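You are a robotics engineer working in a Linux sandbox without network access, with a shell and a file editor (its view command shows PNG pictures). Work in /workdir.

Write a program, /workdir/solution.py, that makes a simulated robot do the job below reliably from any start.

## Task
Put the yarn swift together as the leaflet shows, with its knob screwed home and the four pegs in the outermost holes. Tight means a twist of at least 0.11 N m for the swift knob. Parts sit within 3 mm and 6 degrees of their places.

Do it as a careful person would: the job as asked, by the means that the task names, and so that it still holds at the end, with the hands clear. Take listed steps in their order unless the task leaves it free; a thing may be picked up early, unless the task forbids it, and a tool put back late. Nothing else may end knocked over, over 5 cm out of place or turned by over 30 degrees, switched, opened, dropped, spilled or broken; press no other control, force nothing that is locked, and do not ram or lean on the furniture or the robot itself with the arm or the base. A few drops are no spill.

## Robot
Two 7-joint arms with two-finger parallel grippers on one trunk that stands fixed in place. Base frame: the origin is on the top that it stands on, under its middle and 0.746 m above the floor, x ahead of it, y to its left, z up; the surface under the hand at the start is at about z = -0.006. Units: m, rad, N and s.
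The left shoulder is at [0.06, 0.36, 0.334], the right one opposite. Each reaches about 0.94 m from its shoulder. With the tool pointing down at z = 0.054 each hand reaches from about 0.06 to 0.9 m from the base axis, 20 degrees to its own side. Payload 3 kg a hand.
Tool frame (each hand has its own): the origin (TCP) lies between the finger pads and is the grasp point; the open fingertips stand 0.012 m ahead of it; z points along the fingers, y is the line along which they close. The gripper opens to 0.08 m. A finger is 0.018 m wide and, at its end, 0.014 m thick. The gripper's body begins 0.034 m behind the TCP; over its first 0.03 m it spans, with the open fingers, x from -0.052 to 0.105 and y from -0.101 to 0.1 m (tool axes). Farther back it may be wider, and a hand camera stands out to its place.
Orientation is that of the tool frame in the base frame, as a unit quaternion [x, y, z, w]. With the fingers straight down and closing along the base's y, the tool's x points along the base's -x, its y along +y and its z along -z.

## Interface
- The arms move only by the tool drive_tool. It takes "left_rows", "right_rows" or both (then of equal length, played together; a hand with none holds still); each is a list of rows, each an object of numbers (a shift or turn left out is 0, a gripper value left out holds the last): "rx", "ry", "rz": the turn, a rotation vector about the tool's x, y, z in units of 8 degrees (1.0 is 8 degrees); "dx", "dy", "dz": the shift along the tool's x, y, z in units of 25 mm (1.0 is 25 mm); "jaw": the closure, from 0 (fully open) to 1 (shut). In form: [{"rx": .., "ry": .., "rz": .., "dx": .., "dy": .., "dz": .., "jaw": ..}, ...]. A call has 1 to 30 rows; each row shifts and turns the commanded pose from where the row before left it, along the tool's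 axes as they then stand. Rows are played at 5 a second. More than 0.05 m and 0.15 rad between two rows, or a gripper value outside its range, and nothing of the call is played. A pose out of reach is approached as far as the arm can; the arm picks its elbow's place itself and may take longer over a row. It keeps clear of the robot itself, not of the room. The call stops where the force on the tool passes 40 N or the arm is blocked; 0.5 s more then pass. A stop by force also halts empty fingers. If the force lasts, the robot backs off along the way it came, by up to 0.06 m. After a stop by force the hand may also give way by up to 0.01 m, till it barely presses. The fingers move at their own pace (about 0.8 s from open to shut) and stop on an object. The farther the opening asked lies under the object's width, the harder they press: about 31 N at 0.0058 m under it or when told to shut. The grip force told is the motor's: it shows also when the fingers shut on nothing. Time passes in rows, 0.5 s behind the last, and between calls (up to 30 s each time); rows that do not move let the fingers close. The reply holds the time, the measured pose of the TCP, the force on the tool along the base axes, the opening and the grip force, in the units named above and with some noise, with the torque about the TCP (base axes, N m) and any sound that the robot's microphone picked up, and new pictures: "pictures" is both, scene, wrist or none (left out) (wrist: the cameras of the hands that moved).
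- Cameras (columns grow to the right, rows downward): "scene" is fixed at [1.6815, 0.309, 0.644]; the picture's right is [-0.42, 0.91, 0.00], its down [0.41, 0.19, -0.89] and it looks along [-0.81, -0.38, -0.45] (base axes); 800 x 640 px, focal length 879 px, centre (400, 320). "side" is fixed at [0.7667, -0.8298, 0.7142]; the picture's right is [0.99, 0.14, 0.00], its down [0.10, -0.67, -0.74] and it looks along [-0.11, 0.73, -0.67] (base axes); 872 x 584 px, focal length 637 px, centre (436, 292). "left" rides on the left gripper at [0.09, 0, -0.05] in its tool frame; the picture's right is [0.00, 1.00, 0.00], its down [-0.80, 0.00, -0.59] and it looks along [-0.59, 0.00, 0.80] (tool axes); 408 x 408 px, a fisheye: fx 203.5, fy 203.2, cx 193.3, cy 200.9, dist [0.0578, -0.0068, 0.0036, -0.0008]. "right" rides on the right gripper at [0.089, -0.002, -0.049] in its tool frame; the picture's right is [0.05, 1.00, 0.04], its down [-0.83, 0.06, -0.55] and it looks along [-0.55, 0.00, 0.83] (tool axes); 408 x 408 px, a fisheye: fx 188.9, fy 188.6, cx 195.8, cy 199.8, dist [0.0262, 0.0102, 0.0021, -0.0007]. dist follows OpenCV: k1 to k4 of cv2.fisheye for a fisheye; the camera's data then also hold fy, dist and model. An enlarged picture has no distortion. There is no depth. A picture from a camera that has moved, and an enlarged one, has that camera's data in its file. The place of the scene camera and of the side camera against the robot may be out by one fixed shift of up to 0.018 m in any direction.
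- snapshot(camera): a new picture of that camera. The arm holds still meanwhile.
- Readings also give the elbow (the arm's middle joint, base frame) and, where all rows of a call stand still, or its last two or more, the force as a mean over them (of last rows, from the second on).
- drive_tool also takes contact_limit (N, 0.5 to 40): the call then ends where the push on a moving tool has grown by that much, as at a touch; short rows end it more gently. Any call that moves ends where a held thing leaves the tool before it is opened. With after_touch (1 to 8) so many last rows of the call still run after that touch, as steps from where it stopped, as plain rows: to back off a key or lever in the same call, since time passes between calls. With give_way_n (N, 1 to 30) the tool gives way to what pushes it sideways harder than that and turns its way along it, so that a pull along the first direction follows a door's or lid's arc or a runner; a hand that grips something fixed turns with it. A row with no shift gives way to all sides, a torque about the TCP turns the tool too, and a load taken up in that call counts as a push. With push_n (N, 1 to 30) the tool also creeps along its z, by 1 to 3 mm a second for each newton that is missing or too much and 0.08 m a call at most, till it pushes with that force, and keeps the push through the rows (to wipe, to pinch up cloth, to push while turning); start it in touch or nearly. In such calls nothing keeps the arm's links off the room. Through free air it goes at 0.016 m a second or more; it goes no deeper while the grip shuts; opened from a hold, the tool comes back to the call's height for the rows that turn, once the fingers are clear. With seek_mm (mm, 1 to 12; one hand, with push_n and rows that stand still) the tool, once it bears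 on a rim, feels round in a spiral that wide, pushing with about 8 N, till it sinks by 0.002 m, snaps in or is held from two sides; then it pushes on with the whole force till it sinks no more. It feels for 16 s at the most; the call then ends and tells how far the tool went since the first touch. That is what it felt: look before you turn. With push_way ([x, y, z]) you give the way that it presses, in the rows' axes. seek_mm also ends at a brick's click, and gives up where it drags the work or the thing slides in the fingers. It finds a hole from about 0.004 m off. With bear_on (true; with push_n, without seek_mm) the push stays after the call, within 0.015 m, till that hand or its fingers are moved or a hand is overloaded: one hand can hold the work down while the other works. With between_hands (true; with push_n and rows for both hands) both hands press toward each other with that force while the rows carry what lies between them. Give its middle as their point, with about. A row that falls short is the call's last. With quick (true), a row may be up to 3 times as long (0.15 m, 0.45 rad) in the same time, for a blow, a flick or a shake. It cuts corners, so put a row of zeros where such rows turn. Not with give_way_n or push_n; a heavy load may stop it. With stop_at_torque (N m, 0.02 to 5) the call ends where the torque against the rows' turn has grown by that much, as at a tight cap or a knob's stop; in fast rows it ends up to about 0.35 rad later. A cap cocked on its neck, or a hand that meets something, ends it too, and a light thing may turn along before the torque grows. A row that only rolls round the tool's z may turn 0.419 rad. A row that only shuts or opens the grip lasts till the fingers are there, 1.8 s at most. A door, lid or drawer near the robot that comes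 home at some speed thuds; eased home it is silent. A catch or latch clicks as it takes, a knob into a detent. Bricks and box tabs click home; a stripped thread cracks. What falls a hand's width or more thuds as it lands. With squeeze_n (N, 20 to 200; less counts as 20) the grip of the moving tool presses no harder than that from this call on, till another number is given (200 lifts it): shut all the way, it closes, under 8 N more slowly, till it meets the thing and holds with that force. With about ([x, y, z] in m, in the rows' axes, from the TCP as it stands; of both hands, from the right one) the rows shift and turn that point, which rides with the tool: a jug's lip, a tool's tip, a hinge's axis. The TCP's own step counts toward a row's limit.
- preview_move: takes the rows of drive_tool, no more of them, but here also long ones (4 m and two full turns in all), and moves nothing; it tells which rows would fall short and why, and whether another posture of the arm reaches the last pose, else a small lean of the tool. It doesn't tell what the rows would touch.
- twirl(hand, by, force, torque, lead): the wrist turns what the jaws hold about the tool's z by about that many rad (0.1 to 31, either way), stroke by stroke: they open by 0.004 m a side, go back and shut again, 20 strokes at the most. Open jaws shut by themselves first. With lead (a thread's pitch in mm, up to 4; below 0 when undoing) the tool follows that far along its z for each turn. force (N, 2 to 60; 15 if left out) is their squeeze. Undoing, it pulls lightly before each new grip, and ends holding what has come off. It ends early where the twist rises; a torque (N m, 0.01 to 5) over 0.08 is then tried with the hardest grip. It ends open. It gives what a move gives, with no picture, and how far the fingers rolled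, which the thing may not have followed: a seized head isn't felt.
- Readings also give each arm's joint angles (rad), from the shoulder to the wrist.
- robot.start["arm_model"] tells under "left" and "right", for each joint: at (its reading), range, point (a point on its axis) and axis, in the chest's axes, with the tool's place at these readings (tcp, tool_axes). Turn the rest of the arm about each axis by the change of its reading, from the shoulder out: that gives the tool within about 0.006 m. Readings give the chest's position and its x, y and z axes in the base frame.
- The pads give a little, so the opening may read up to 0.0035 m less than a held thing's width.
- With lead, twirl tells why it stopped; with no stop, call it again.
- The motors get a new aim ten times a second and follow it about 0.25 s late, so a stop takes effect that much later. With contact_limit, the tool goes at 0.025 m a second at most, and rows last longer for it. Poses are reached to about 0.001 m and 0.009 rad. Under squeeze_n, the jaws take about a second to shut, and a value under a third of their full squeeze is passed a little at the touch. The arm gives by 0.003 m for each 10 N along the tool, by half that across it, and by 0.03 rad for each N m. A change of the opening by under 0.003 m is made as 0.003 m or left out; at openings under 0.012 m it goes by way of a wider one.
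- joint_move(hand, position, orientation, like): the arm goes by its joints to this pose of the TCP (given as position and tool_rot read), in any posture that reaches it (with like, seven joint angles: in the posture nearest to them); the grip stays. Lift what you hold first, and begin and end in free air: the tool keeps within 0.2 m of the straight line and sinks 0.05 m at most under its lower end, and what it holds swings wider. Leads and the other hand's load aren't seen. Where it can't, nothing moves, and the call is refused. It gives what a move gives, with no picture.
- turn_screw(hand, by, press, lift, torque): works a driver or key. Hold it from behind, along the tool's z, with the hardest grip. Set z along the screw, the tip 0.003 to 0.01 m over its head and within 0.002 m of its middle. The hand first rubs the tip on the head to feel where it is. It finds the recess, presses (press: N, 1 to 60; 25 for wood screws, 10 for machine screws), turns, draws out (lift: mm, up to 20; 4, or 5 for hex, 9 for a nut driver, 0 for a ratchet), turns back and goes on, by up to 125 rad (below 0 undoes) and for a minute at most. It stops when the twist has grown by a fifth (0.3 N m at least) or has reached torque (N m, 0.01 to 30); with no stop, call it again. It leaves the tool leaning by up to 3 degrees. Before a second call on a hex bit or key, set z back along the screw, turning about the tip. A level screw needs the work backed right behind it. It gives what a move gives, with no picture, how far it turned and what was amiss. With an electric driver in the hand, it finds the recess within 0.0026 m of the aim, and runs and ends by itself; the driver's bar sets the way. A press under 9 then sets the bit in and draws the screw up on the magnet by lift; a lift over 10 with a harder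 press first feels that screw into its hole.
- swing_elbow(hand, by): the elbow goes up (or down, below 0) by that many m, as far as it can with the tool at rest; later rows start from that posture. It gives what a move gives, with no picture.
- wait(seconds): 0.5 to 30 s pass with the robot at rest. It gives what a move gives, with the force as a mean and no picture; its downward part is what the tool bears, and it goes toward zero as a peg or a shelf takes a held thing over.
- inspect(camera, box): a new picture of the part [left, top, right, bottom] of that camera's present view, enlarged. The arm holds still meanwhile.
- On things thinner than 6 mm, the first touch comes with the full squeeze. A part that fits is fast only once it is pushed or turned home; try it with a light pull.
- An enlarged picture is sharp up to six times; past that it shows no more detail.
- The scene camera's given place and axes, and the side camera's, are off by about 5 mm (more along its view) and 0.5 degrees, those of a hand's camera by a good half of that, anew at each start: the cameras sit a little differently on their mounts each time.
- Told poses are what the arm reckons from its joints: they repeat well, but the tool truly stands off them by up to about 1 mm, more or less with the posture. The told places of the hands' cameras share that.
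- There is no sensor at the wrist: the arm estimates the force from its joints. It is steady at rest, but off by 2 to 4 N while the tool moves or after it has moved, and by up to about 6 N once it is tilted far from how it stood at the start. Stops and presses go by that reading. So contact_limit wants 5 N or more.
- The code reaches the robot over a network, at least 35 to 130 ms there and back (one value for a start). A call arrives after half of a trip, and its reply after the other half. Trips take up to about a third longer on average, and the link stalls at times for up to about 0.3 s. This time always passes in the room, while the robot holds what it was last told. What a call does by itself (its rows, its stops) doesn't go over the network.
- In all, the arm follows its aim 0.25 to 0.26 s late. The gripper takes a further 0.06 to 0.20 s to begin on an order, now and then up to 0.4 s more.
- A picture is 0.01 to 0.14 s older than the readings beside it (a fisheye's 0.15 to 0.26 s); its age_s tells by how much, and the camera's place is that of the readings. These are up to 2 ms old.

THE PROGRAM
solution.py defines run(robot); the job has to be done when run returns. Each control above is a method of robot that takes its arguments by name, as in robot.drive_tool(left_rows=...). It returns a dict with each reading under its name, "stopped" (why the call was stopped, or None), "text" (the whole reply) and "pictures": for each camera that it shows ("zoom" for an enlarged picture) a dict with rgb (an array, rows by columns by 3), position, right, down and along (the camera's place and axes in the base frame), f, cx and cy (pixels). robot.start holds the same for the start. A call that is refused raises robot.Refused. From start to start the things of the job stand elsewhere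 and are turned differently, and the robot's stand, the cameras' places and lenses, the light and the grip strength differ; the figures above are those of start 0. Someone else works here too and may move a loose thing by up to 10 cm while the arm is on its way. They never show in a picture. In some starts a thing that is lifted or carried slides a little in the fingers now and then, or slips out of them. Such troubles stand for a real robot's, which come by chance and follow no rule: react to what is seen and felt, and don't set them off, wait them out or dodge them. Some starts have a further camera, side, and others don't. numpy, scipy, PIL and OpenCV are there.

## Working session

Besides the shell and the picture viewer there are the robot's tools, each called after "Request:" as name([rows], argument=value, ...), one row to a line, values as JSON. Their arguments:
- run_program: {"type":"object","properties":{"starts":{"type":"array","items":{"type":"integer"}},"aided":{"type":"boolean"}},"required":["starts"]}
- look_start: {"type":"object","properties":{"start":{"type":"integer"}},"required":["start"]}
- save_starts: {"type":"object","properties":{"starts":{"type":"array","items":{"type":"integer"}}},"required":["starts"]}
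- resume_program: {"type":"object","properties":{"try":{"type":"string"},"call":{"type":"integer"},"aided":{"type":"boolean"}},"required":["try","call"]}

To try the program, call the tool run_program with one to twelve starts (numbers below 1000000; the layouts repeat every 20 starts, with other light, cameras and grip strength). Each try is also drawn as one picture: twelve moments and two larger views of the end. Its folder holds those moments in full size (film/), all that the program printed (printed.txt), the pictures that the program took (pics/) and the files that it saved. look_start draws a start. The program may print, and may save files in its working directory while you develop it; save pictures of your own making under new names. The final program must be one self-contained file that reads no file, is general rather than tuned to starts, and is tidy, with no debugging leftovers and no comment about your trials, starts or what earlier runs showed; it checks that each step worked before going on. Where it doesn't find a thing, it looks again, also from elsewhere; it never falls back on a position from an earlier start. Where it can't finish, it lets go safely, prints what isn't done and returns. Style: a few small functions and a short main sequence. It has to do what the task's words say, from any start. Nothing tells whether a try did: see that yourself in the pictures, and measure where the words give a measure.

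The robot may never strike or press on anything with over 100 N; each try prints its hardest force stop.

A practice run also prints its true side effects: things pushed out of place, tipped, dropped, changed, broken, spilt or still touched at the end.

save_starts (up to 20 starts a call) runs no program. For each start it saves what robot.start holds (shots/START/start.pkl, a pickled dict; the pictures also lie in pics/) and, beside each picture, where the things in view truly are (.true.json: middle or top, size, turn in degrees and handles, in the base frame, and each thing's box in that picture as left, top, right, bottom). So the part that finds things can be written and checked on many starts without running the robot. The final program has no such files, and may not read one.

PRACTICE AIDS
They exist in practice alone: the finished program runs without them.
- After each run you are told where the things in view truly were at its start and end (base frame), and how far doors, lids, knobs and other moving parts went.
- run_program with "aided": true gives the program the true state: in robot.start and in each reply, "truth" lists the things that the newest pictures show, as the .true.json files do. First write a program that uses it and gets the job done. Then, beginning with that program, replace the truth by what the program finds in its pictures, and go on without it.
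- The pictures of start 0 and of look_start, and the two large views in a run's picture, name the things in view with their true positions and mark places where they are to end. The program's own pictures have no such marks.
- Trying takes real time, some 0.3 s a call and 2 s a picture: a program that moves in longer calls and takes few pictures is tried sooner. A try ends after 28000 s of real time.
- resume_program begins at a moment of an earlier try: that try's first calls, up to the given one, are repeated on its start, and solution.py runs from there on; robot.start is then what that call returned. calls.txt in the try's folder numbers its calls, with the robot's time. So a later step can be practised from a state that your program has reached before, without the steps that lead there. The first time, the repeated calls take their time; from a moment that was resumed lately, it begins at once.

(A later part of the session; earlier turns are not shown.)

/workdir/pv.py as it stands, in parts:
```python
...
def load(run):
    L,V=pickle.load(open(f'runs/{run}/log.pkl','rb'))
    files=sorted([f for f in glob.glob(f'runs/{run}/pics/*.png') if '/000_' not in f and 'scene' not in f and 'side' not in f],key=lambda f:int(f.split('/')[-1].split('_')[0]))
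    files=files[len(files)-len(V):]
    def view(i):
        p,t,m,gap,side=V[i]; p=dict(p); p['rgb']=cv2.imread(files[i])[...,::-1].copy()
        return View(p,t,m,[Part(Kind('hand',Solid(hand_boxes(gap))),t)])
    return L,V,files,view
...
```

```bash
cd /workdir && awk '$2>415 && $2<600' runs/053_start808/calls.txt | tr '\n' ';' | sed 's/ s / /g' | fold -w 3000; echo; ls runs/053_start808/pics | grep png | tr '\n' ' ' | cut -c1-200; cat mp.py; python - <<'E'
import json,glob
for f in sorted(glob.glob('/workdir/runs/053_start808/pics/*.json'))[150:152]:
    print(f, json.load(open(f)))
E
```

```text
317 415.3 drive_tool;318 416.4 wait;319 416.4 inspect;320 417.3 drive_tool;321 418.3 wait;322 418.4 inspect;323 418.5 inspect;324 419.4 drive_tool;325 420.2 drive_tool;326 423.0 drive_tool;327 424.0 wait;328 424.1 inspect;329 425.0 drive_tool;330 426.0 wait;331 426.1 inspect;332 426.1 inspect;333 427.3 drive_tool;334 428.1 drive_tool;335 432.2 drive_tool;336 433.3 wait;337 433.3 inspect;338 434.2 drive_tool;339 436.4 drive_tool;340 437.4 wait;341 437.5 inspect;342 438.7 drive_tool;343 440.3 drive_tool;344 441.3 wait;345 441.4 inspect;346 441.4 inspect;347 441.7 inspect;348 445.5 joint_move;349 446.4 joint_move;350 447.5 wait;351 447.6 inspect;352 448.5 drive_tool;353 449.2 drive_tool;354 452.0 drive_tool;355 453.1 wait;356 453.1 inspect;357 454.7 drive_tool;358 457.2 drive_tool;359 459.4 joint_move;360 460.4 wait;361 460.5 inspect;362 460.7 inspect;363 460.7 inspect;364 461.7 drive_tool;365 463.0 drive_tool;366 465.2 drive_tool;367 466.3 wait;368 466.3 inspect;369 489.1 twirl;370 489.9 swing_elbow;371 490.9 drive_tool;372 492.5 drive_tool;373 493.5 wait;374 493.6 inspect;375 493.7 inspect;376 493.9 inspect;377 495.1 wait;378 496.1 wait;379 497.1 drive_tool;380 499.7 drive_tool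;381 502.5 joint_move;382 504.4 joint_move;383 505.5 drive_tool;384 506.6 wait;385 506.6 inspect;386 506.7 inspect;387 506.8 snapshot;388 508.7 joint_move;389 509.8 wait;390 509.9 inspect;391 510.0 inspect;392 510.0 snapshot;393 511.9 joint_move;394 512.9 wait;395 513.0 inspect;396 513.1 inspect;397 513.1 snapshot;398 516.4 joint_move;399 519.9 joint_move;400 521.3 drive_tool;401 522.4 wait;402 522.4 inspect;403 522.5 inspect;404 522.6 snapshot;405 523.9 joint_move;406 524.9 wait;407 525.0 inspect;408 525.0 inspect;409 525.3 snapshot;410 526.6 joint_move;411 527.7 wait;412 527.7 inspect;413 527.8 inspect;414 527.9 snapshot;415 529.4 joint_move;416 530.5 wait;417 530.5 inspect;418 530.6 inspect;419 530.6 snapshot;420 552.5 joint_move;421 553.5 wait;422 553.6 inspect;423 553.7 inspect;424 555.1 drive_tool;425 556.0 drive_tool;426 558.5 drive_tool;427 560.0 drive_tool;428 566.5 drive_tool;429 567.5 drive_tool;430 569.6 drive_tool;431 570.7 wait;432 573.8 joint_move;433 577.1 joint_move;434 578.2 wait;435 578.2 inspect;436 578.3 inspect;437 578.5 inspect;438 584.0 joint_move;439 585.1 wait;440 585.2 inspect;441 587.0 wait;442 587.8 drive_tool;443 591.1 drive_tool;444 592.2 wait;445 595.4 joint_move;446 596.6 wait;447 596.7 inspect;448 596.7 inspect;449 596.8 snapshot;450 598.7 joint_move;
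000_left.png 000_right.png 000_scene.png 000_side.png 003_zoom.png 004_zoom.png 008_zoom.png 009_zoom.png 010_scene.png 015_right.png 018_zoom.png 019_zoom.png 020_right.png 024_zoom.png 025_zoom.png 
import cv2,numpy as np,glob,sys
run,out,w,cols=sys.argv[1],sys.argv[2],int(sys.argv[3]),int(sys.argv[4]); ims=[]
for n in sys.argv[5:]:
    f=glob.glob(f'runs/{run}/pics/{int(n):03d}_*.png')[0]
    im=cv2.resize(cv2.imread(f),(w,w)); cv2.putText(im,f.split('/')[-1],(5,20),0,0.6,(0,255,255),2); ims.append(im)
while len(ims)%cols: ims.append(ims[0]*0)
cv2.imwrite(out,np.vstack([np.hstack(ims[i:i+cols]) for i in range(0,len(ims),cols)]))
/workdir/runs/053_start808/pics/1191_right.json {'position': [0.174, -0.3372, 0.4306], 'right': [-0.0857, 0.9948, 0.0552], 'down': [0.8514, 0.0443, 0.5226], 'along': [0.5174, 0.0917, -0.8508], 'f': 198.9, 'cx': 198.9, 'cy': 196.5, 'fy': 198.6, 'dist': [-0.0113, 0.0026, 0.0004, -0.0003], 'model': 'fisheye', 'age_s': 0.237}
/workdir/runs/053_start808/pics/1194_zoom.json {'position': [0.3304, -0.2218, 0.4308], 'right': [-0.381, 0.9232, 0.0519], 'down': [0.8004, 0.3012, 0.5184], 'along': [0.4629, 0.2391, -0.8536], 'f': 478.1, 'cx': 360.3, 'cy': 234.4, 'age_s': 0.223}
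```

```bash
cd /workdir && cat src/80_moves.py
```

```text
# ---------------------------------------------------------------- handling parts

TOUCH = 7


def confirm(bench, hand, part):
    """Measure a part from where the hand is, and return the pictures; forget it if it is gone."""
    hand.rest()
    views = hand.look_at(part, 0.008)
    if not measure(bench, part, views):
        if part not in bench.swift:
            bench.forget(part)
        raise Trouble(f"the {part.kind.name} is not where it was")
    return views


def approach(bench, part, seat):
    """Bring a hand over a part and measure it there; the plan for taking it, or NO_PLAN."""
    plan = best_plan(bench, part, seat)
    for _ in range(4):
        if plan is NO_PLAN or plan.hand.load:
            return plan
        hand = plan.hand
        bench.travel(hand, above(part.pose @ plan.grip, STANDOFF))
        lay_down(bench, part, confirm(bench, hand, part))
        grasp, obstacles = part.pose @ plan.grip, bench.obstacles(part)
        if approach_cost(hand, grasp, jaw_gap(part), STANDOFF, obstacles, np.inf) == np.inf:
            plan = best_plan(bench, part, seat)
        elif distance(above(grasp, STANDOFF), hand.aim) < 0.008:
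            return plan
    return NO_PLAN


def reach_for(part, plan):
    """Lower the open fingers round a part."""
    hand, grasp = plan.hand, part.pose @ plan.grip
    hand.set_gap(jaw_gap(part))
    hand.drive(shift(0.05 * unit(Z - grasp[2, 1] * grasp[:3, 1])) @ grasp)
    hand.drive(grasp, 0.025, contact_limit=TOUCH)
    if distance(hand.tool, grasp) > 2.5 * MM:
        raise Trouble(f"the fingers met something beside the {part.kind.name}")


def take(bench, part, plan):
    """Grip a part, once the camera has seen that it is still between the fingers."""
    hand = plan.hand
    reach_for(part, plan)
    confirm(bench, hand, part)
    hand.set_gap(0)
    if abs(hand.gap - part.kind.width * part.scale * MM) > 3.5 * MM:
        raise Trouble(f"the fingers missed the {part.kind.name}")
    hand.load, hand.grip, hand.source = part, plan.grip, hand.aim


def let_go(hand, rise):
    hand.set_gap(hand.gap + 0.012)
    hand.load = None
    hand.drive(above(hand.aim, rise), 0.08)
    hand.rest()


def put_back(bench, hand):
    """Set the load down by touch where it was taken from."""
    part = hand.load
    bench.travel(hand, above(hand.source, LIFT))
    hand.drive(hand.source, 0.02, contact_limit=TOUCH)
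    let_go(hand, LIFT)
    bench.forget(part)


def check_load(bench, hand):
    part = hand.load
    if hand.gap < 0.6 * part.kind.width * MM:
        hand.load = None
        bench.forget(part)
        raise Trouble(f"the {part.kind.name} slipped out of the fingers")


def measure_load(bench, hand):
    """Measure how the held part sits in the fingers."""
    hand.rest()
    check_load(bench, hand)
    part = hand.load
    views = hand.look_at(part)
    if not measure(bench, part, views):
        views = hand.look_at(part, 0.025)
        slides = (shift(6 * MM * (x * X + z * Z)) @ turn(12 * DEG * pitch * Y)
                  for x, z, pitch in RANDOM.normal(size=(60, 3)))
        part.pose = best_fit(fit(part.at(hand.tool @ slide @ inv(hand.grip)), views)
                             for slide in slides).part.pose
        if not measure(bench, part, views):
            put_back(bench, hand)
            raise Trouble(f"the {part.kind.name} sat badly in the fingers")
    hand.grip = inv(part.pose) @ views[0].tool


def measure_swift(bench, hand, part, shifts=SLIDE, turns=SPIN):
    """Measure one part of the swift, and move the others along with it."""
    before = part.at(part.pose)
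    if not measure(bench, part, hand.look_at(part), shifts, turns):
        return False
    for other in bench.swift:
        if other is not part:
            turning = part.kind in (FOOT, CROSS) or part.kind in ARMS and other.kind in (*ARMS, PEG)
            other.pose = level_move(before, part, turning) @ other.pose
    return True


def landmark(bench, seat):
    """What to measure the swift by while a part is in a seat, where it may hide the spindle."""
    return bench.mounted(*BARS)[-1] if seat.anchor.kind is FOOT else seat.anchor


def review_swift(bench):
    """Measure the arms, and how the feet are turned under them, from above; the hand that did."""
    feet = bench.mounted(FOOT, CROSS)
    hand = bench.nearest_hand(feet[0].centre)
    go_to_view(bench, hand, feet[0].centre, 0.3)
    in_place = measure_swift(bench, hand, bench.mounted(FOOT, LOWER_ARM)[-1])
    views, others = [hand.look(feet[0].point(20 * Z), 0.12)], bench.others(*feet)
    found = best_fit(fit(foot.at(foot.pose @ turn(yaw * DEG * Z)), views, others, SLIDE, SPIN)
                     for foot in feet for yaw in range(-40, 41, 5))
    if not in_place or found.support < 0.55:
        raise Trouble("the swift is not where it was")
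    change = level_move(bench.mounted(found.part.kind)[0], found.part)
    for foot in feet:
        foot.pose = change @ foot.pose
    return hand


def tool_at_seat(hand, seat):
    """The nearest tool pose at which the load is in its seat."""
    period = hand.load.kind.period
    twist = heading((inv(pose_of(seat)) @ hand.load.pose)[:3, 0])
    return pose_of(seat) @ turn((twist - wrap(twist, period) if period else twist) * Z) @ hand.grip


def sight_seat(bench, hand, seat, hover):
    """Measure the load and the swift from a pose where the one does not hide the other."""
    inward = np.sign(hover[:3, 1] @ (hand.shoulder - hover[:3, 3])) * Y
    obstacles = bench.obstacles(hand.load)
    for aside in (55, 85, -55) if hand.load.kind in BARS and seat.anchor else (0, 35, -35):
        tool = hover @ shift(aside * MM * inward)
        if aside and (hand.arm.solve(tool) is None or obstacles.laden_room(hand, tool) < 5 * MM):
            continue
        bench.travel(hand, tool)
        measure_load(bench, hand)
        if not seat.anchor or measure_swift(bench, hand, seat.anchor):
            return
    raise Trouble("the swift is not where it was")


def carry(bench, hand, seat):
    """Lift the load, and bring it over a seat by what the camera sees of both."""
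    part, height = hand.load, hover_height(seat)
    if distance(hand.aim, hand.source) < 0.01:
        hand.drive(above(hand.aim, LIFT), 0.06)
    check_load(bench, hand)
    seated = part.at(pose_of(seat))
    cost, spin = best_spin(hand, seated, hand.grip, height, bench.obstacles(part), np.inf)
    if cost == np.inf:
        raise Trouble(f"the {part.kind.name} cannot be put there as it is held")
    sight_seat(bench, hand, seat, above(seated.pose @ spin @ hand.grip, height))
    hand.drive(above(tool_at_seat(hand, seat), height - 0.015))


def wiggle_past(hand, seat, ledge, misses):
    goal, wiggle = tool_at_seat(hand, seat), (0.7 + 0.3 * misses) * MM
    hand.drive(above(goal, ledge + 3 * MM), 0.025, contact_limit=TOUCH)
    hand.drive(above(goal, max(ledge - 4 * MM, 0)), 0.002, wiggle, contact_limit=TOUCH)


def height_over(seat, part):
    return part.pose[2, 3] - pose_of(seat)[2, 3]


def lower_past(bench, hand, seat, ledge):
    """Lower the load past a height at which it may catch; while it does, ease off and aim anew."""
    through = max(ledge - 2 * MM, (1.3 if hand.load.kind is KNOB else 4) * MM)
    for misses in range(6):
        wiggle_past(hand, seat, ledge, misses)
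        measure_load(bench, hand)
        if height_over(seat, hand.load) < through:
            return
        hand.drive(above(hand.aim, 4 * MM))
        hand.rest()
        measure_swift(bench, hand, landmark(bench, seat))
        hand.drive(above(tool_at_seat(hand, seat), height_over(seat, hand.load)), 0.005)
    raise Trouble(f"the {hand.load.kind.name} keeps catching")


def twist_down(hand, seat, depth):
    """Twist a peg to and fro down its snug hole. As the arms tip under it, the hand goes
    that far past the seat and comes back."""
    goal, hole = tool_at_seat(hand, seat), pose_of(seat)[:3, 3]
    heights = np.arange(hand.aim[2, 3] - goal[2, 3], -depth, -0.3 * MM)
    hand.follow([turn_about(hole, 10 * DEG * np.sin(row * np.pi / 4) * Z) @ above(goal, height)
                 for row, height in enumerate(heights)], contact_limit=10)
    hand.drive(above(goal, max(hand.aim[2, 3] - goal[2, 3], 0)), 0.01)
    hand.rest()


def press_home(bench, hand, seat):
    """Press a peg in until the camera sees its shoulder on the arm."""
    peg, mouth = hand.load, seat.ledges[0]
    if not is_stuck(peg, seat):
        wiggle_past(hand, seat, mouth, 0)
    for misses in range(4):
        twist_down(hand, seat, (12 + 2 * misses) * peg.scale * MM)
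        check_load(bench, hand)
        views, tipped = hand.look_at(peg), seat.anchor.at(seat.anchor.pose)
        measure(bench, peg, views)
        hand.grip = inv(peg.pose) @ views[0].tool
        tipped = best_fit(fit(tipped, views, [peg], reach * MM) for reach in (2, 4, 8)).part
        proud = (inv(tipped.pose @ seat.place) @ peg.pose)[2, 3]
        if proud < 1.5 * MM:
            return
        if proud > mouth - 2 * MM:
            hand.drive(above(tool_at_seat(hand, seat), mouth + 0.01), 0.02)
            raise Trouble("the peg missed its hole")


def put_in(bench, hand, seat):
    if not seat.anchor:
        hand.drive(tool_at_seat(hand, seat), 0.012, contact_limit=TOUCH)
        hand.rest()
    elif hand.load.kind is PEG:
        press_home(bench, hand, seat)
    else:
        for ledge in (*seat.ledges, 0):
            lower_past(bench, hand, seat, ledge)
        if hand.load.kind is KNOB:
            hand.twirl(7)


def is_stuck(part, seat):
    return part.kind is PEG and distance(part.pose, pose_of(seat)) < 0.014


def transfer(bench, part, seat):
    """Take a part, put it in a seat and measure it there; False if that is out of reach."""
    plan = approach(bench, part, seat)
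    if plan is NO_PLAN:
        return False
    hand = plan.hand
    if not hand.load:
        take(bench, part, plan)
    if not is_stuck(part, seat):
        carry(bench, hand, seat)
    put_in(bench, hand, seat)
    let_go(hand, max(hover_height(seat), STANDOFF))
    if seat.anchor:
        measure_swift(bench, hand, landmark(bench, seat))
    turns = TWIRLED if part.kind is KNOB else 5 * DEG
    if not measure(bench, part, hand.look_at(part), turns=turns):
        bench.forget(part)
        raise Trouble(f"the {part.kind.name} did not stay where it was put")
    return True


def move_swift(bench, offset, angle):
    """Grip a mounted bar, and so slide the swift over the board and turn its arms."""
    handle = bar_to_move_by(bench, offset, angle)
    if not handle or (plan := approach(bench, *handle)) is NO_PLAN:
        raise Trouble("no hand can get at the swift")
    hand, bar = plan.hand, handle[0]
    reach_for(bar, plan)
    hand.set_gap(0)
    hand.follow([shift(share * offset) @ turn_about(bar.centre, share * angle * Z) @ hand.aim
                 for share in np.linspace(0, 1, 30)], contact_limit=15)
    for part, moved in zip(bench.swift, moved_swift(bench, offset, angle)):
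        part.pose = moved.pose
    let_go(hand, LIFT)
    review_swift(bench)


def draw_nearer(bench, bar):
    """Hook an open finger behind a bar that lies too far off, near one end, and pull it in."""
    def way(hand, x, yaw, pitch):
        frame = shift(bar.point([x, 0, 19])) @ turn((heading(bar.axes[:, 0]) + yaw * DEG) * Z)
        pull = shift(0.05 * np.sign(bar.local(hand.shoulder)[1]) * bar.axes[:, 1] * [1, 1, 0])
        return [place @ turn(share * pitch * DEG * Y) @ POINT_DOWN
                for place, share in ((frame, 1), (pull @ frame, 0.75))]

    def cost(option):
        return sum(approach_cost(option[0], tool, OPEN, HOVER, obstacles, np.inf)
                   for tool in way(*option))

    end, obstacles = bar.shape.bounds[1, 0] - 43, bench.obstacles(bar)
    yaws = (-145, -140, -40, -35, 35, 40, 140, 145)
    best = min(itertools.product(bench.hands, (-end, end), yaws, np.arange(-45, 46, 2.5)), key=cost)
    hand = best[0]
    if cost(best) == np.inf:
        raise Trouble(f"no hand can get at the {bar.kind.name}")
    bench.travel(hand, above(way(*best)[0], STANDOFF))
    hand.set_gap(OPEN)
    lay_down(bench, bar, confirm(bench, hand, bar))
    hooked, pulled = way(*best)
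    if hand.drive(hooked, 0.025, contact_limit=TOUCH):
        hand.drive(pulled, 0.025, contact_limit=TOUCH)
    let_go(hand, STANDOFF)
    bench.forget(bar)
```

```bash
cd /workdir && python mp.py 053_start808 /tmp/a.png 330 4 351 356 361 362 363 368 374 375 376 422 423 435 436 437 440 385
```

```text
Traceback (most recent call last):
  File "/workdir/mp.py", line 4, in <module>
    f=glob.glob(f'runs/{run}/pics/{int(n):03d}_*.png')[0]
      ~~~~~~~~~~~~~~~~~~~~~~~~~~~~~~~~~~~~~~~~~~~~~~~~^^^
IndexError: list index out of range
```

View /tmp/a.png

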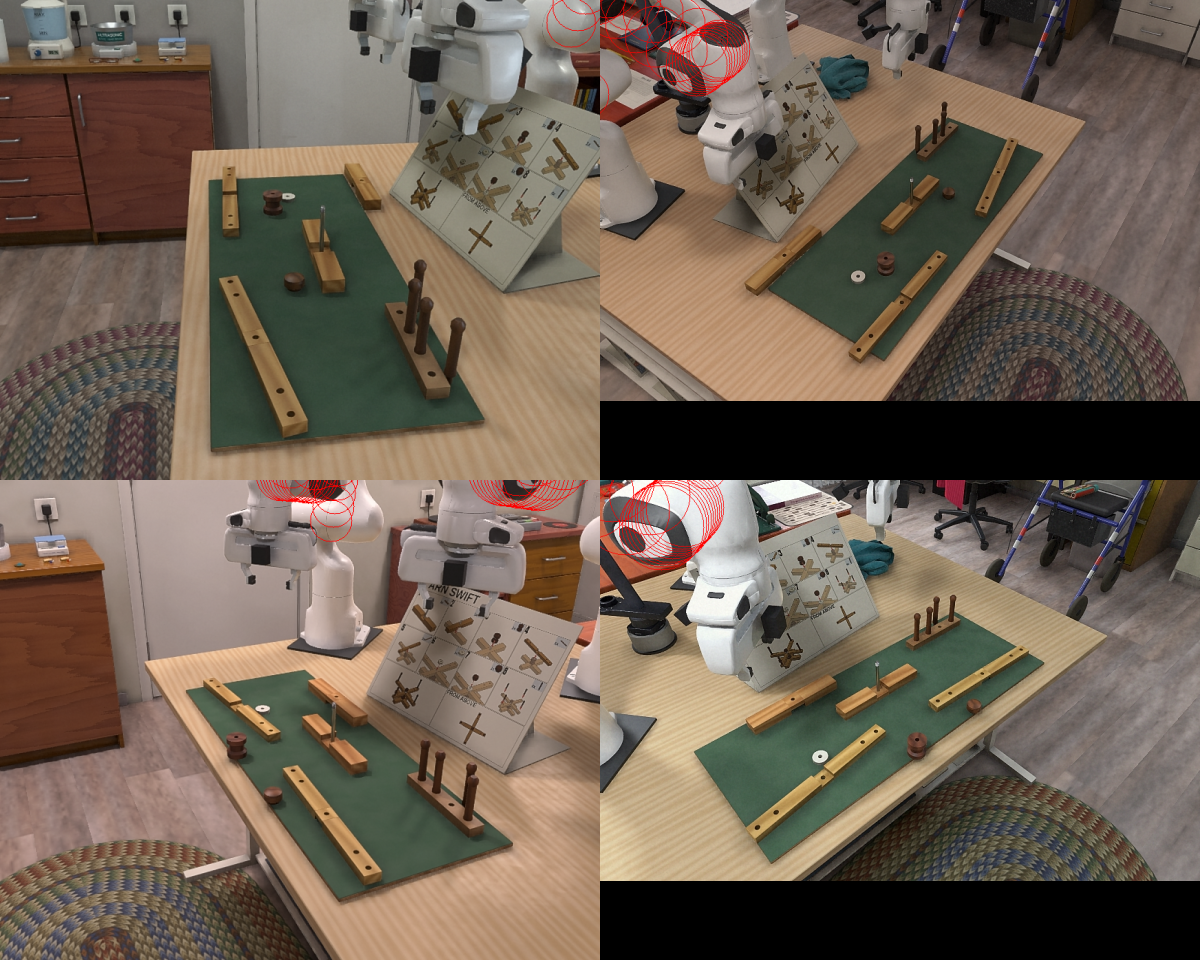

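```bash
cd /workdir && ls runs/053_start808/pics | grep png | sort -n | awk -F_ '$1>335 && $1<450' | tr '\n' ' '
```

```text
337_zoom.png 342_zoom.png 343_zoom.png 344_zoom.png 350_zoom.png 354_zoom.png 357_zoom.png 358_zoom.png 363_zoom.png 366_zoom.png 367_zoom.png 373_zoom.png 377_zoom.png 381_zoom.png 382_zoom.png 383_zoom.png 387_zoom.png 392_zoom.png 398_zoom.png 399_zoom.png 400_zoom.png 405_zoom.png 412_zoom.png 413_zoom.png 414_zoom.png 423_zoom.png 424_zoom.png 425_right.png 428_zoom.png 429_zoom.png 430_right.png 433_zoom.png 434_zoom.png 435_right.png 441_zoom.png 442_zoom.png 443_left.png 446_zoom.png 447_zoom.png 448_left.png 
```

```bash
cd /workdir && ls runs/053_start808/pics | grep png | sort -n | awk -F_ '$1>448 && $1<540' | tr '\n' ' '; python mp.py 053_start808 /tmp/a.png 330 4 387 392 398 399 400 405 412 413 414
```

```text
451_zoom.png 452_zoom.png 453_left.png 456_zoom.png 457_zoom.png 458_left.png 462_zoom.png 463_zoom.png 475_zoom.png 476_zoom.png 477_zoom.png 481_zoom.png 488_zoom.png 489_zoom.png 490_right.png 493_zoom.png 494_zoom.png 495_right.png 498_zoom.png 499_zoom.png 500_right.png 505_zoom.png 506_zoom.png 507_left.png 511_zoom.png 512_zoom.png 513_left.png 516_zoom.png 517_zoom.png 518_left.png 521_zoom.png 522_zoom.png 523_left.png 527_zoom.png 534_zoom.png 535_zoom.png 536_right.png 539_zoom.png 
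```

View /tmp/a.png

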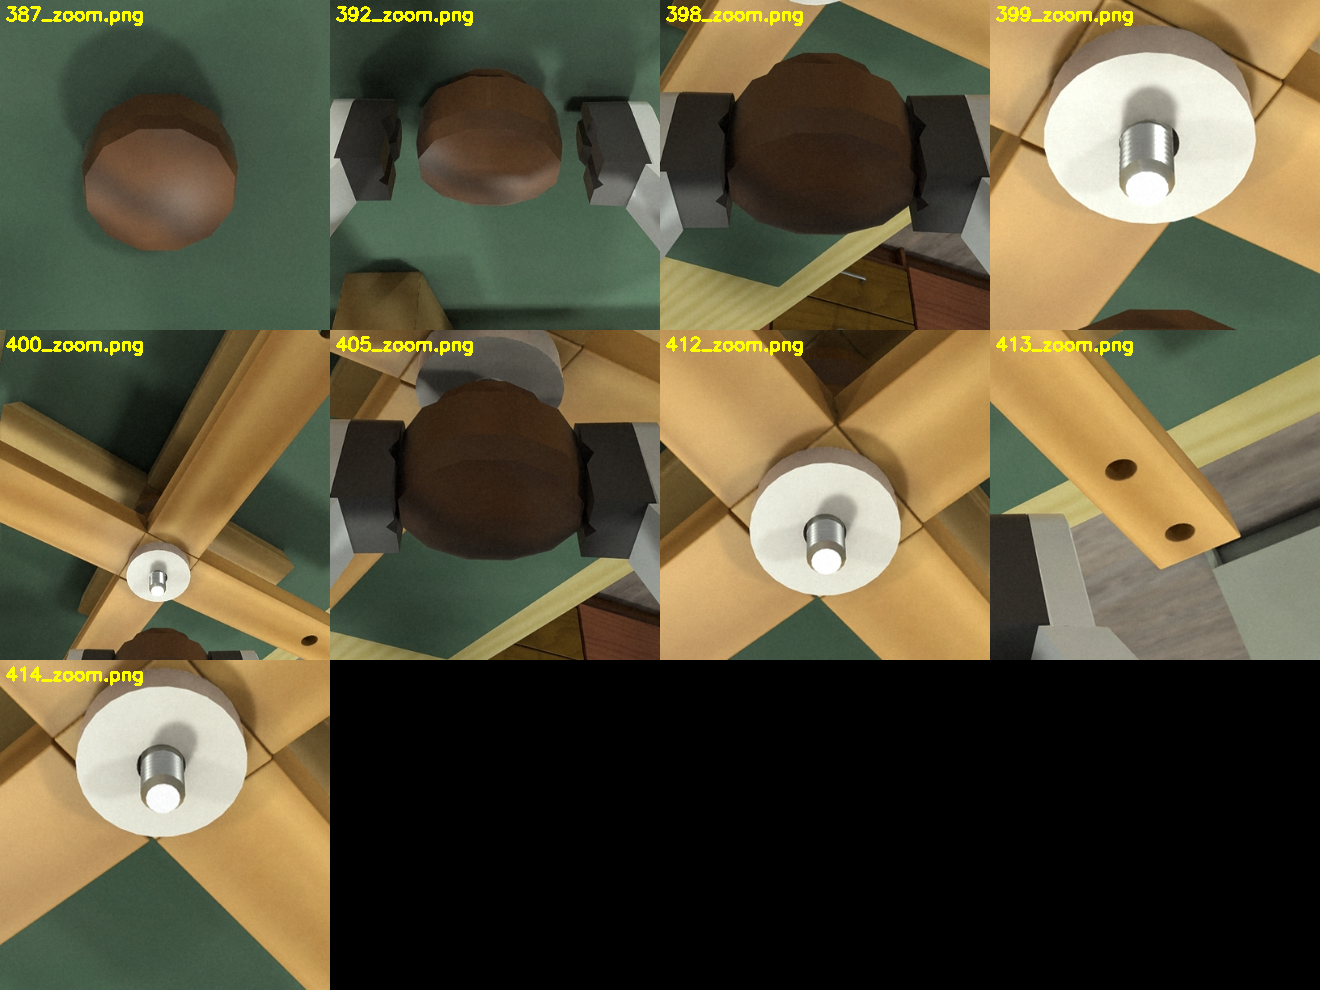

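```bash
cd /workdir && python mp.py 053_start808 /tmp/a.png 330 4 423 424 428 429 433 434 462 463 475 477 481 527; cat src/40_hand.py
```

```text
# ---------------------------------------------------------------- the arms

class Trouble(Exception):
    """A step did not go as planned."""


POINT_DOWN = turn(np.pi * Y)
OPEN = 0.08
ROW_KEYS = ("dx", "dy", "dz", "rx", "ry", "rz")


class Kinematics:
    """One arm's joints, from the model that the robot tells."""

    def __init__(self, model, chest):
        self.zero, self.limits = np.array(model["at"]), np.array(model["range"])
        self.points, self.axes = np.add(model["point"], chest), unit(np.array(model["axis"]))
        self.tool = shift(np.add(model["tcp"], chest))
        self.tool[:3, :3] = Rotation.from_matrix(np.transpose(model["tool_axes"])).as_matrix()
        self.parking = self.points[0] * [1, 1.5, 0] + [0.31, 0, 0.38]

    def forward(self, joints):
        """The tool's pose and every joint's point and axis."""
        pose, points, axes = np.eye(4), [], []
        for point, axis, angle in zip(self.points, self.axes, joints - self.zero):
            points.append(apply(pose, point))
            axes.append(pose[:3, :3] @ axis)
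            pose = pose @ turn_about(point, axis * angle)
        return pose @ self.tool, np.array(points), np.array(axes)

    def skeleton(self, joints):
        """Points along the links, and along the bow that the forearm makes on its inner side."""
        _, points, axes = self.forward(joints)
        inward = -np.sign(self.points[0, 1] * self.axes[5, 1]) * axes[5]
        bow = [points[5] + 0.075 * inward, points[[3, 5]].mean(0) + 0.06 * inward, points[3]]
        line = np.vstack([points[1:6], *bow])
        return np.linspace(line[:-1], line[1:], 10).reshape(-1, 3)

    def to_wrist(self, tool):
        return tool[:3, 3] - 0.207 * tool[:3, 2] - self.points[0]

    def may_reach(self, goal):
        """Whether a pose is near enough, and clear of the other arm's column and parked hand."""
        mirrored = goal[:2, 3] * [1, -1]
        return (norm(self.to_wrist(goal)) < 0.81 and norm(mirrored - self.parking[:2]) > 0.24
                and norm(mirrored - self.points[0, :2]) > 0.27)

    def solve(self, goal):
        """Joint angles with the elbow up and well inside all limits, or None."""
        if not self.may_reach(goal):
            return None
        joints = np.array([heading(self.to_wrist(goal)) * self.axes[0, 2], 0.4, 0, 1.8, 0, 0.95, 0])
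        twist = rotvec_of(inv(self.forward(joints)[0]) @ goal)[2]
        joints[6] = twist * (self.axes[6] @ self.tool[:3, 2])
        for _ in range(14):
            pose, points, axes = self.forward(joints)
            miss = np.r_[goal[:3, 3] - pose[:3, 3], rotvec_of(goal @ inv(pose))]
            if norm(miss) < 1e-4:
                middle = self.limits[6].mean()
                joints[6] = middle + wrap(joints[6] - middle)
                return joints if self.room(joints) > 0 else None
            slopes = np.c_[np.cross(axes, pose[:3, 3] - points), axes].T
            slopes[:, 2] = 0
            step = slopes.T @ np.linalg.solve(slopes @ slopes.T + 1e-5 * np.eye(6), miss)
            joints = joints + step * min(1, 0.5 / abs(step).max())
        return None

    def room(self, joints):
        """How far the arm is from a joint limit, a straight elbow or a straight wrist."""
        to_limit = np.minimum(joints - self.limits[:, 0], self.limits[:, 1] - joints).min()
        return min(to_limit - 0.04, joints[3] - 0.62, joints[5] - 0.1)


class Hand:
    """One arm with its gripper and camera."""

    def __init__(self, robot, side):
        self.robot, self.side, self.reply = robot, side, robot.start
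        self.arm = Kinematics(robot.start["arm_model"][side], robot.start["chest position"])
        self.shoulder = self.arm.points[0]
        self.lens = robot.start["pictures"][side]
        self.mount = inv(self.tool) @ camera_pose(self.lens)
        self.told_mount = self.mount
        self.aim = self.tool
        self.load = self.grip = self.source = None
        self.mishaps = []

    def reading(self, name):
        return np.array(self.reply[f"{self.side}_{name}"])

    @property
    def tool(self):
        pose = shift(self.reading("position"))
        pose[:3, :3] = Rotation.from_quat(self.reading("tool_rot")).as_matrix()
        return pose

    @property
    def gap(self):
        return float(self.reading("finger_gap"))

    def play(self, rows, **options):
        self.reply = self.robot.drive_tool(**{self.side + "_rows": rows}, **options)
        if self.reply["stopped"]:
            self.aim = self.tool
        return not self.reply["stopped"]

    def follow(self, poses, **options):
        """Go through poses, one to a row; False if the tool did not get to the last."""
        rows = []
        for pose in poses:
            way = inv(self.aim) @ pose
            step, twist = (way[:3, 3] / MM).round(1), (rotvec_of(way) / DEG).round(1)
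            rows.append(dict(zip(ROW_KEYS, np.r_[step / 25, twist / 8].tolist())))
            self.aim = self.aim @ shift(step * MM) @ turn(twist * DEG)
        played = all(self.play(rows[i:i + 30], **options) for i in range(0, len(rows), 30))
        if played and distance(self.tool, self.aim) < 6 * MM:
            return True
        self.aim = self.tool
        return False

    def drive(self, goal, speed=0.12, wiggle=0.0, **options):
        """Go straight to a pose, wiggling sideways by about that much on the way."""
        way, twist = goal[:3, 3] - self.aim[:3, 3], rotvec_of(inv(self.aim) @ goal)
        count = int(max(norm(way) * 5 / speed, norm(twist) / 0.1)) + 1
        sideways = RANDOM.uniform(-wiggle, wiggle, (count - 1, 3)) * [1, 1, 0]
        poses = [shift(way * row / count + aside) @ self.aim @ turn(twist * row / count)
                 for row, aside in enumerate(sideways, 1)]
        return self.follow(poses + [goal], **options)

    def bear_and_turn(self, degrees, force):
        """Press down with that force, and then turn about the tool's axis."""
        self.play([{}] * 6 + [{"rz": degrees / 8 / 10}] * 10, push_n=force)

    def settle_at(self, height):
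        """Come back to a height by the readings, as pressing leaves the tool's aim lower."""
        for _ in range(2):
            self.aim = self.tool
            self.drive(above(self.aim, height - self.aim[2, 3]))

    def twirl(self, angle):
        """Run a knob down its thread with a light grip; True once it has met its seat."""
        reply = self.robot.twirl(hand=self.side, by=angle, lead=1.2, force=8, torque=0.06)
        self.reply = self.robot.swing_elbow(hand=self.side, by=0.3)
        self.aim = self.tool
        return bool(reply["stopped"])

    def jump(self, goal, splits=2):
        """Go to a pose by the joints, in halves if the swing is too wide for one move."""
        joints = self.arm.solve(goal)
        if joints is None:
            raise Trouble(f"the {self.side} hand does not reach there")
        try:
            self.reply = self.robot.joint_move(
                hand=self.side, position=goal[:3, 3].tolist(), like=joints.tolist(),
                orientation=Rotation.from_matrix(goal[:3, :3]).as_quat().tolist())
        except self.robot.Refused as refusal:
            if not splits:
                raise Trouble(f"a move was refused ({refusal})") from None
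            self.jump(self.arm.forward((self.reading("joint angles") + joints) / 2)[0], splits - 1)
            return self.jump(goal, splits - 1)
        self.aim = self.tool if self.reply["stopped"] else goal
        if self.reply["stopped"]:
            raise Trouble(f"a move was stopped: {self.reply['stopped']}")

    def set_gap(self, gap):
        self.play([{"jaw": float(np.clip(1 - gap / OPEN, 0, 1))}])

    def rest(self):
        """Stand still for long enough that the next picture shows the arm at rest."""
        self.reply = self.robot.wait(seconds=0.5)
        if self.load:
            self.load.pose = self.tool @ inv(self.grip)

    def sees(self, point):
        return bool(project(self.lens, self.tool @ self.mount, point)[1])

    def look(self, point=None, radius=None):
        """A picture enlarged round a point, or the whole picture."""
        if point is None:
            picture = self.robot.snapshot(camera=self.side)["pictures"][self.side]
        else:
            camera = self.tool @ self.mount
            size = self.lens["rgb"].shape[0]
            middle = project(self.lens, camera, point)[0].clip(10, size - 10)
            half = max(size / 12, self.lens["f"] * np.arctan2(radius, norm(point - camera[:3, 3])))
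            box = np.r_[middle - half, middle + half].clip(0, size)
            picture = self.robot.inspect(camera=self.side, box=box.tolist())["pictures"]["zoom"]
        tool = camera_pose(picture) @ inv(self.told_mount)
        blockers = [Part(Kind("hand", Solid(hand_boxes(self.gap))), tool)]
        return View(picture, tool, self.mount, blockers)

    def look_at(self, part, margin=0.0):
        """Enlarged pictures of the nearest two of a part's marks that are in view."""
        marks = [(part.point([x, 0, z]), radius * MM + margin) for x, z, radius in part.kind.marks]
        marks.sort(key=lambda mark: (not self.sees(mark[0]), norm(mark[0] - self.tool[:3, 3])))
        return [self.look(*mark) for mark in marks[:2]]

    def calibrate_on_pads(self):
        """Correct the camera's told place by where it sees the open fingers."""
        views = [self.look(apply(self.tool, side * 0.046 * Y), 0.026) for side in (-1, 1)]
        fits = []
        for offset in itertools.product((-4 * MM, 0, 4 * MM), repeat=3):
            mount = shift(offset) @ self.told_mount
            found = fit(Part(PADS, views[0].tool), [View(v.picture, v.tool, mount) for v in views],
                        shifts=0, turns=0, mount=(2.5 * MM, 0.1 * DEG))
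            fits.append((found.support, found.correction @ mount))
        support, self.mount = max(fits, key=lambda pair: pair[0])
        return support > 0.65
```

View /tmp/a.png

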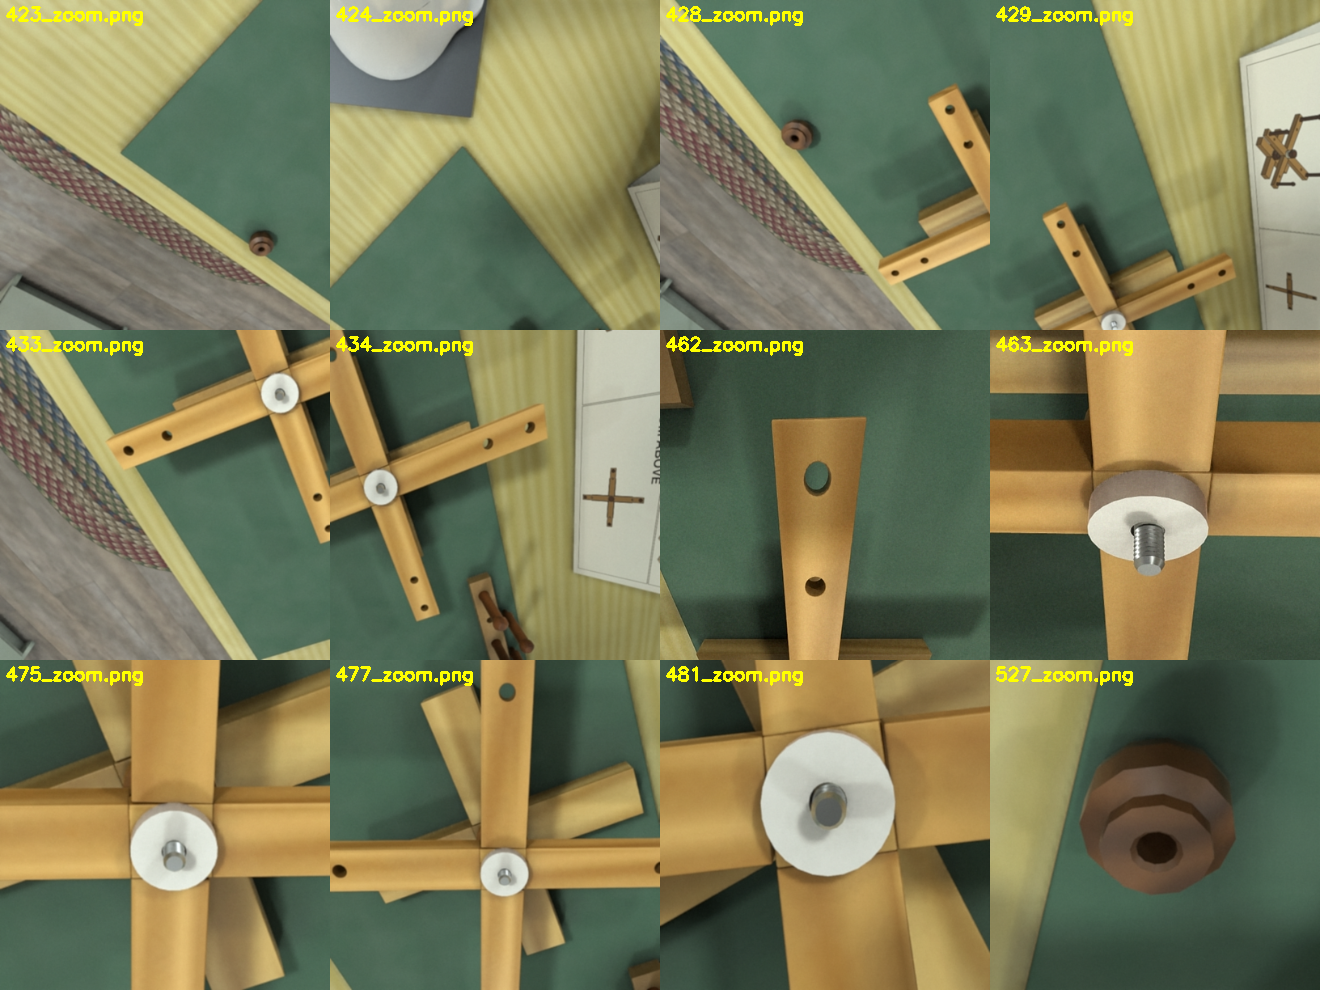

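```bash
cd /workdir && for d in runs/05[123]_start*; do echo -n "$(basename $d): "; awk '{ if ($4=="twirl") printf "%.1f ", $2-p; p=$2 } END {print ""}' $d/calls.txt; done; cat probe_head.py; cat tail_dev.py; cat tail_log.py
```

```text
051_start600: 35.7 62.1 48.7 47.4 51.9 
051_start602: 35.7 46.6 48.8 64.7 14.0 
051_start606: 33.0 55.8 58.2 62.9 
051_start608: 34.4 48.8 49.2 66.5 13.5 
051_start610: 52.6 58.8 67.7 47.6 31.2 
051_start612: 44.3 64.5 65.5 56.1 17.3 
051_start615: 61.8 57.6 55.8 46.9 45.3 
051_start616: 34.2 58.7 67.7 67.1 69.0 
051_start621: 54.2 46.9 46.5 67.1 30.1 
051_start624: 32.0 67.3 58.4 50.3 31.0 
051_start625: 31.9 56.5 64.5 64.1 16.9 
051_start637: 52.6 58.3 69.0 69.1 63.8 15.7 
052_start701: 34.1 65.5 47.8 47.4 30.6 
052_start703: 31.5 66.8 47.5 61.6 
052_start704: 43.7 56.7 68.4 65.3 16.0 
052_start705: 51.1 68.5 57.5 69.8 13.6 
052_start707: 34.0 59.2 58.6 54.7 
052_start709: 
052_start711: 32.6 47.5 59.8 45.1 
052_start713: 43.2 66.5 55.4 58.5 51.4 
052_start714: 32.9 68.7 57.5 48.3 15.3 
052_start717: 45.3 47.6 66.3 57.0 44.7 
052_start718: 34.0 46.9 65.0 46.9 16.5 
052_start719: 34.9 56.1 47.6 51.9 
053_start709: 32.6 64.7 57.4 62.6 48.3 
053_start800: 34.6 48.8 48.8 68.6 43.1 
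053_start802: 42.2 68.5 53.4 44.4 
053_start803: 31.3 54.0 66.7 50.3 
053_start806: 31.9 48.3 62.9 54.9 
053_start808: 22.8 
053_start809: 32.5 48.2 49.0 45.0 
053_start810: 34.7 47.5 48.9 66.8 40.3 
053_start812: 32.5 62.1 48.2 68.1 17.0 
053_start815: 54.7 64.4 60.1 66.5 49.2 18.7 
053_start816: 38.6 46.3 49.0 47.8 31.7 
053_start819: 32.1 48.1 47.2 54.0 
np.set_printoptions(suppress=True,linewidth=200)
def setup(robot,side='left'):
    h=Hand.__new__(Hand); h.robot,h.side,h.reply=robot,side,robot.start
    h.load=None
    r=robot.snapshot(camera=side); h.lens=r['pictures'][side]; h.reply=robot.wait(seconds=0.5)
    h.mount=h.told_mount=inv(h.tool)@camera_pose(h.lens); h.aim=h.tool
    def show(n,look=True):
        s=''
        if look:
            for t in robot.snapshot(camera=side).get('truth',[]):
                if 'knob' in t['name']: s+=f" knob {(apply(inv(h.tool),np.array(t['centre']))/MM).round(1)} yaw {t.get('yaw')}"
                if 'cross' in t['name']: s+=f" cross {t.get('yaw')}"
        print(n,h.reply['time_s'],(h.tool[:3,3]/MM).round(1),round(heading(h.tool[:3,0])/DEG,1),'F',h.reading('wrist_force'),'Mz',h.reading('moment')[2],'gap',h.gap,h.reply['stopped'] or '',s)
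    return h,show
import traceback as _tb
def _wrap(name,fmt):
    f=globals()[name]
    def g(*a,**k):
        t=_time.process_time(); print('>>',name,*[x.kind.name if isinstance(x,Part) else x.name for x in a if isinstance(x,(Part,Kind))])
        r=f(*a,**k)
        if fmt: print('<<',name,fmt(r,*a),f'cpu {_time.process_time()-t:.1f}')
        return r
    globals()[name]=g
_pl=lambda r,*a: 'NO_PLAN' if r is NO_PLAN else f'{r.hand.side} {r.cost:.1f} {(r.grip[:3,3]/MM).round()} pitch {np.arccos(-r.grip[2,2].clip(-1,1))/DEG:.0f}'
for _n,_f in dict(approach=_pl,take_stock=lambda r,b:' | '.join(_show(p) for p in b.others(*b.swift)),find_workplace=lambda r,*a:_show(r)+f' {r.scale:.3f}',calibrate_on_foot=lambda r,b,h,f:f'{_last[0].support:.2f} {_delta(np.eye(4),_last[0].correction)} {_show(f)} {f.scale:.4f}',
    locate_board=lambda r,b,v:f'{_last[0].support:.2f} '+_show(b.board),spot_aside=lambda r,*a:r and (r.place[:3,3]/MM).round(),transfer=lambda r,b,p,s:f'{r} {_show(p)} off {(inv(pose_of(s))@p.pose)[:3,3].round(4)/MM}',
    draw_nearer=None,press_home=lambda r,b,h,s:f'{_last[0].support:.2f} {_show(_last[0].part)} off {(inv(_last[0].part.pose@s.place)@h.load.pose)[:3,3].round(4)/MM}',find_on_swift=lambda r,*a:r and _show(r),tighten=None,leave_knob=lambda r,h,k:f'{_last[0].support:.2f} {_delta(k.pose,_last[0].part.pose)}',screw_home=None,check_result=None,find_fallen=lambda r,*a:r and _show(r),
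    search=lambda r,*a:' | '.join(f'{f.support:.2f} {_show(f.part)}' for f in r[:2]),find_leaflet=lambda r,*a:f'{r.support:.2f} {_show(r.part)}').items(): _wrap(_n,_f)
_twirl=Hand.twirl
def twirl(self,*a):
    r=_twirl(self,*a); print(f"  t{self.reply['time_s']} twirl {r} rolled {self.reply.get('fingers rolled')} strokes {self.reply.get('strokes')} {self.reply['stopped']}"); return r
Hand.twirl=twirl
_M=[0]
def bear_and_turn(self,d,force,_f=Hand.bear_and_turn):
    _f(self,d,force); _M[0]=self.reading('moment')[2]
    if force>5: print('Looking again: PRY',force,f'{_last[0].support:.2f}',_M[0],self.reading('wrist_force'))
Hand.bear_and_turn=bear_and_turn
def settle_at(self,h,_f=Hand.settle_at):
    if _M[0] is not None: print('<< twist_knob',round(_M[0]-self.reading('moment')[2],2))
    _M[0]=None; _f(self,h)
Hand.settle_at=settle_at
def wiggle_past(h,s,l,m,_f=wiggle_past):
    print(f'  ledge {l/MM:.0f} miss {m}'); return _f(h,s,l,m)
def follow(self,poses,_f=Hand.follow,**k):
    r=_f(self,poses,**k)
    if k.get('contact_limit')==10: print(f"  t{self.reply['time_s']} press {r} {_delta(poses[-1],self.tool)} F {self.reading('wrist_force')} {self.reply['stopped'] or ''}")
    return r
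Hand.follow=follow
def is_seen(bench,part,views,_f=is_seen):
    r=_f(bench,part,views); print('  seen',r,part.kind.name,round(fit(part,views,bench.others(part),1.5*MM,1.5*DEG).support,2)); return r
def give_up_on(bench,part,_f=give_up_on):
    _pickle.dump(dict(board=(bench.board.pose,bench.board.scale),things=[(t.kind.name,t.pose,t.scale,t in bench.swift and bench.swift.index(t)+1) for t in bench.things],mishaps=[h.mishaps for h in bench.hands]),open('giveup.pkl','wb'))
    _GIVEN.append(1)
    if len(_GIVEN)>2: raise RuntimeError('gave up thrice')
    _f(bench,part)
_GIVEN=[]
def _truth(robot):
    for t in robot.snapshot(camera='scene').get('truth',[]): print('TRUTH',t['name'],t['centre'],t.get('yaw'),t.get('tilt'))
def back_off(bench,_f=back_off):
    _f(bench); _truth(bench.robot)
def rest(self,_f=Hand.rest):
    _f(self)
    if self.reply['time_s']>2400: raise RuntimeError('too long')
Hand.rest=rest
_run=run
def run(robot):
    try: _run(robot)
    except Exception: print('CRASH'); _tb.print_exc(file=__import__('sys').stdout)
    _truth(robot); print('CPU',_time.process_time()); dump()
import pickle as _pickle, time as _time
np.set_printoptions(suppress=True,linewidth=200)
LOG=[]; _NV=[0]
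def _show(p): return f"{p.kind.name} {(p.pose[:3,3]/MM).round(1)} tilt {(p.pose[:2,2]/DEG).round(1)} yaw {heading(p.pose[:3,0])/DEG:.1f}"
def _delta(a,b): return f"d {((b[:3,3]-a[:3,3])/MM).round(2)} r {(rotvec_of(b@inv(a))/DEG).round(2)}"
_measure=measure; _best_fit=best_fit; _last=[None]
def best_fit(fits):
    _last[0]=_best_fit(fits); return _last[0]
def measure(bench,part,views,*a,**k):
    before=part.pose; ok=_measure(bench,part,views,*a,**k); f=_last[0]
    print(f'  #{len(LOG)} measure {ok} {f.support:.2f}',_show(f.part),_delta(before,f.part.pose))
    LOG.append(dict(kind=part.kind.name,scale=part.scale,before=before,after=f.part.pose,support=f.support,args=a,views=[v.number for v in views],others=[(o.kind.name,o.pose,o.scale) for o in bench.others(part)]))
    return ok
_look=Hand.look; VIEWS=[]
def look(self,*a,**k):
    v=_look(self,*a,**k); v.number=len(VIEWS)
    VIEWS.append(({k:x for k,x in v.picture.items() if k!='rgb'},v.tool,v.mount,self.gap,self.side)); return v
Hand.look=look
_drive=Hand.drive
def drive(self,goal,*a,**k):
    ok=_drive(self,goal,*a,**k)
    print(f"  t{self.reply['time_s']} drive {self.side} {ok} {(goal[:3,3]/MM).round()} {_delta(goal,self.tool)} F {self.reading('wrist_force')} gap {self.gap/MM:.1f} {self.reply['stopped'] or ''} {self.reply.get('sound') or ''}")
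    return ok
Hand.drive=drive
_jump=Hand.jump
def jump(self,goal,*a):
    _jump(self,goal,*a)
    print(f"  t{self.reply['time_s']} jump {self.side} {(goal[:3,3]/MM).round()} yaw {heading(-goal[:3,0])/DEG:.0f} lean {np.arccos(min(1,-goal[2,2]))/DEG:.0f} gap {self.gap/MM:.1f} dq {abs(self.arm.solve(goal)-self.reading('joint angles')).max():.2f}")
Hand.jump=jump
_set_gap=Hand.set_gap
def set_gap(self,g,*a,**k):
    _set_gap(self,g,*a,**k); print(f"  t{self.reply['time_s']} gap {g/MM:.1f} -> {self.gap/MM:.1f} grip {self.reading('grasp_force')} F {self.reading('wrist_force')} {self.reply['stopped'] or ''}")
Hand.set_gap=set_gap
def dump():
    _pickle.dump((LOG,VIEWS),open('log.pkl','wb')); print('\n'*3000)
```

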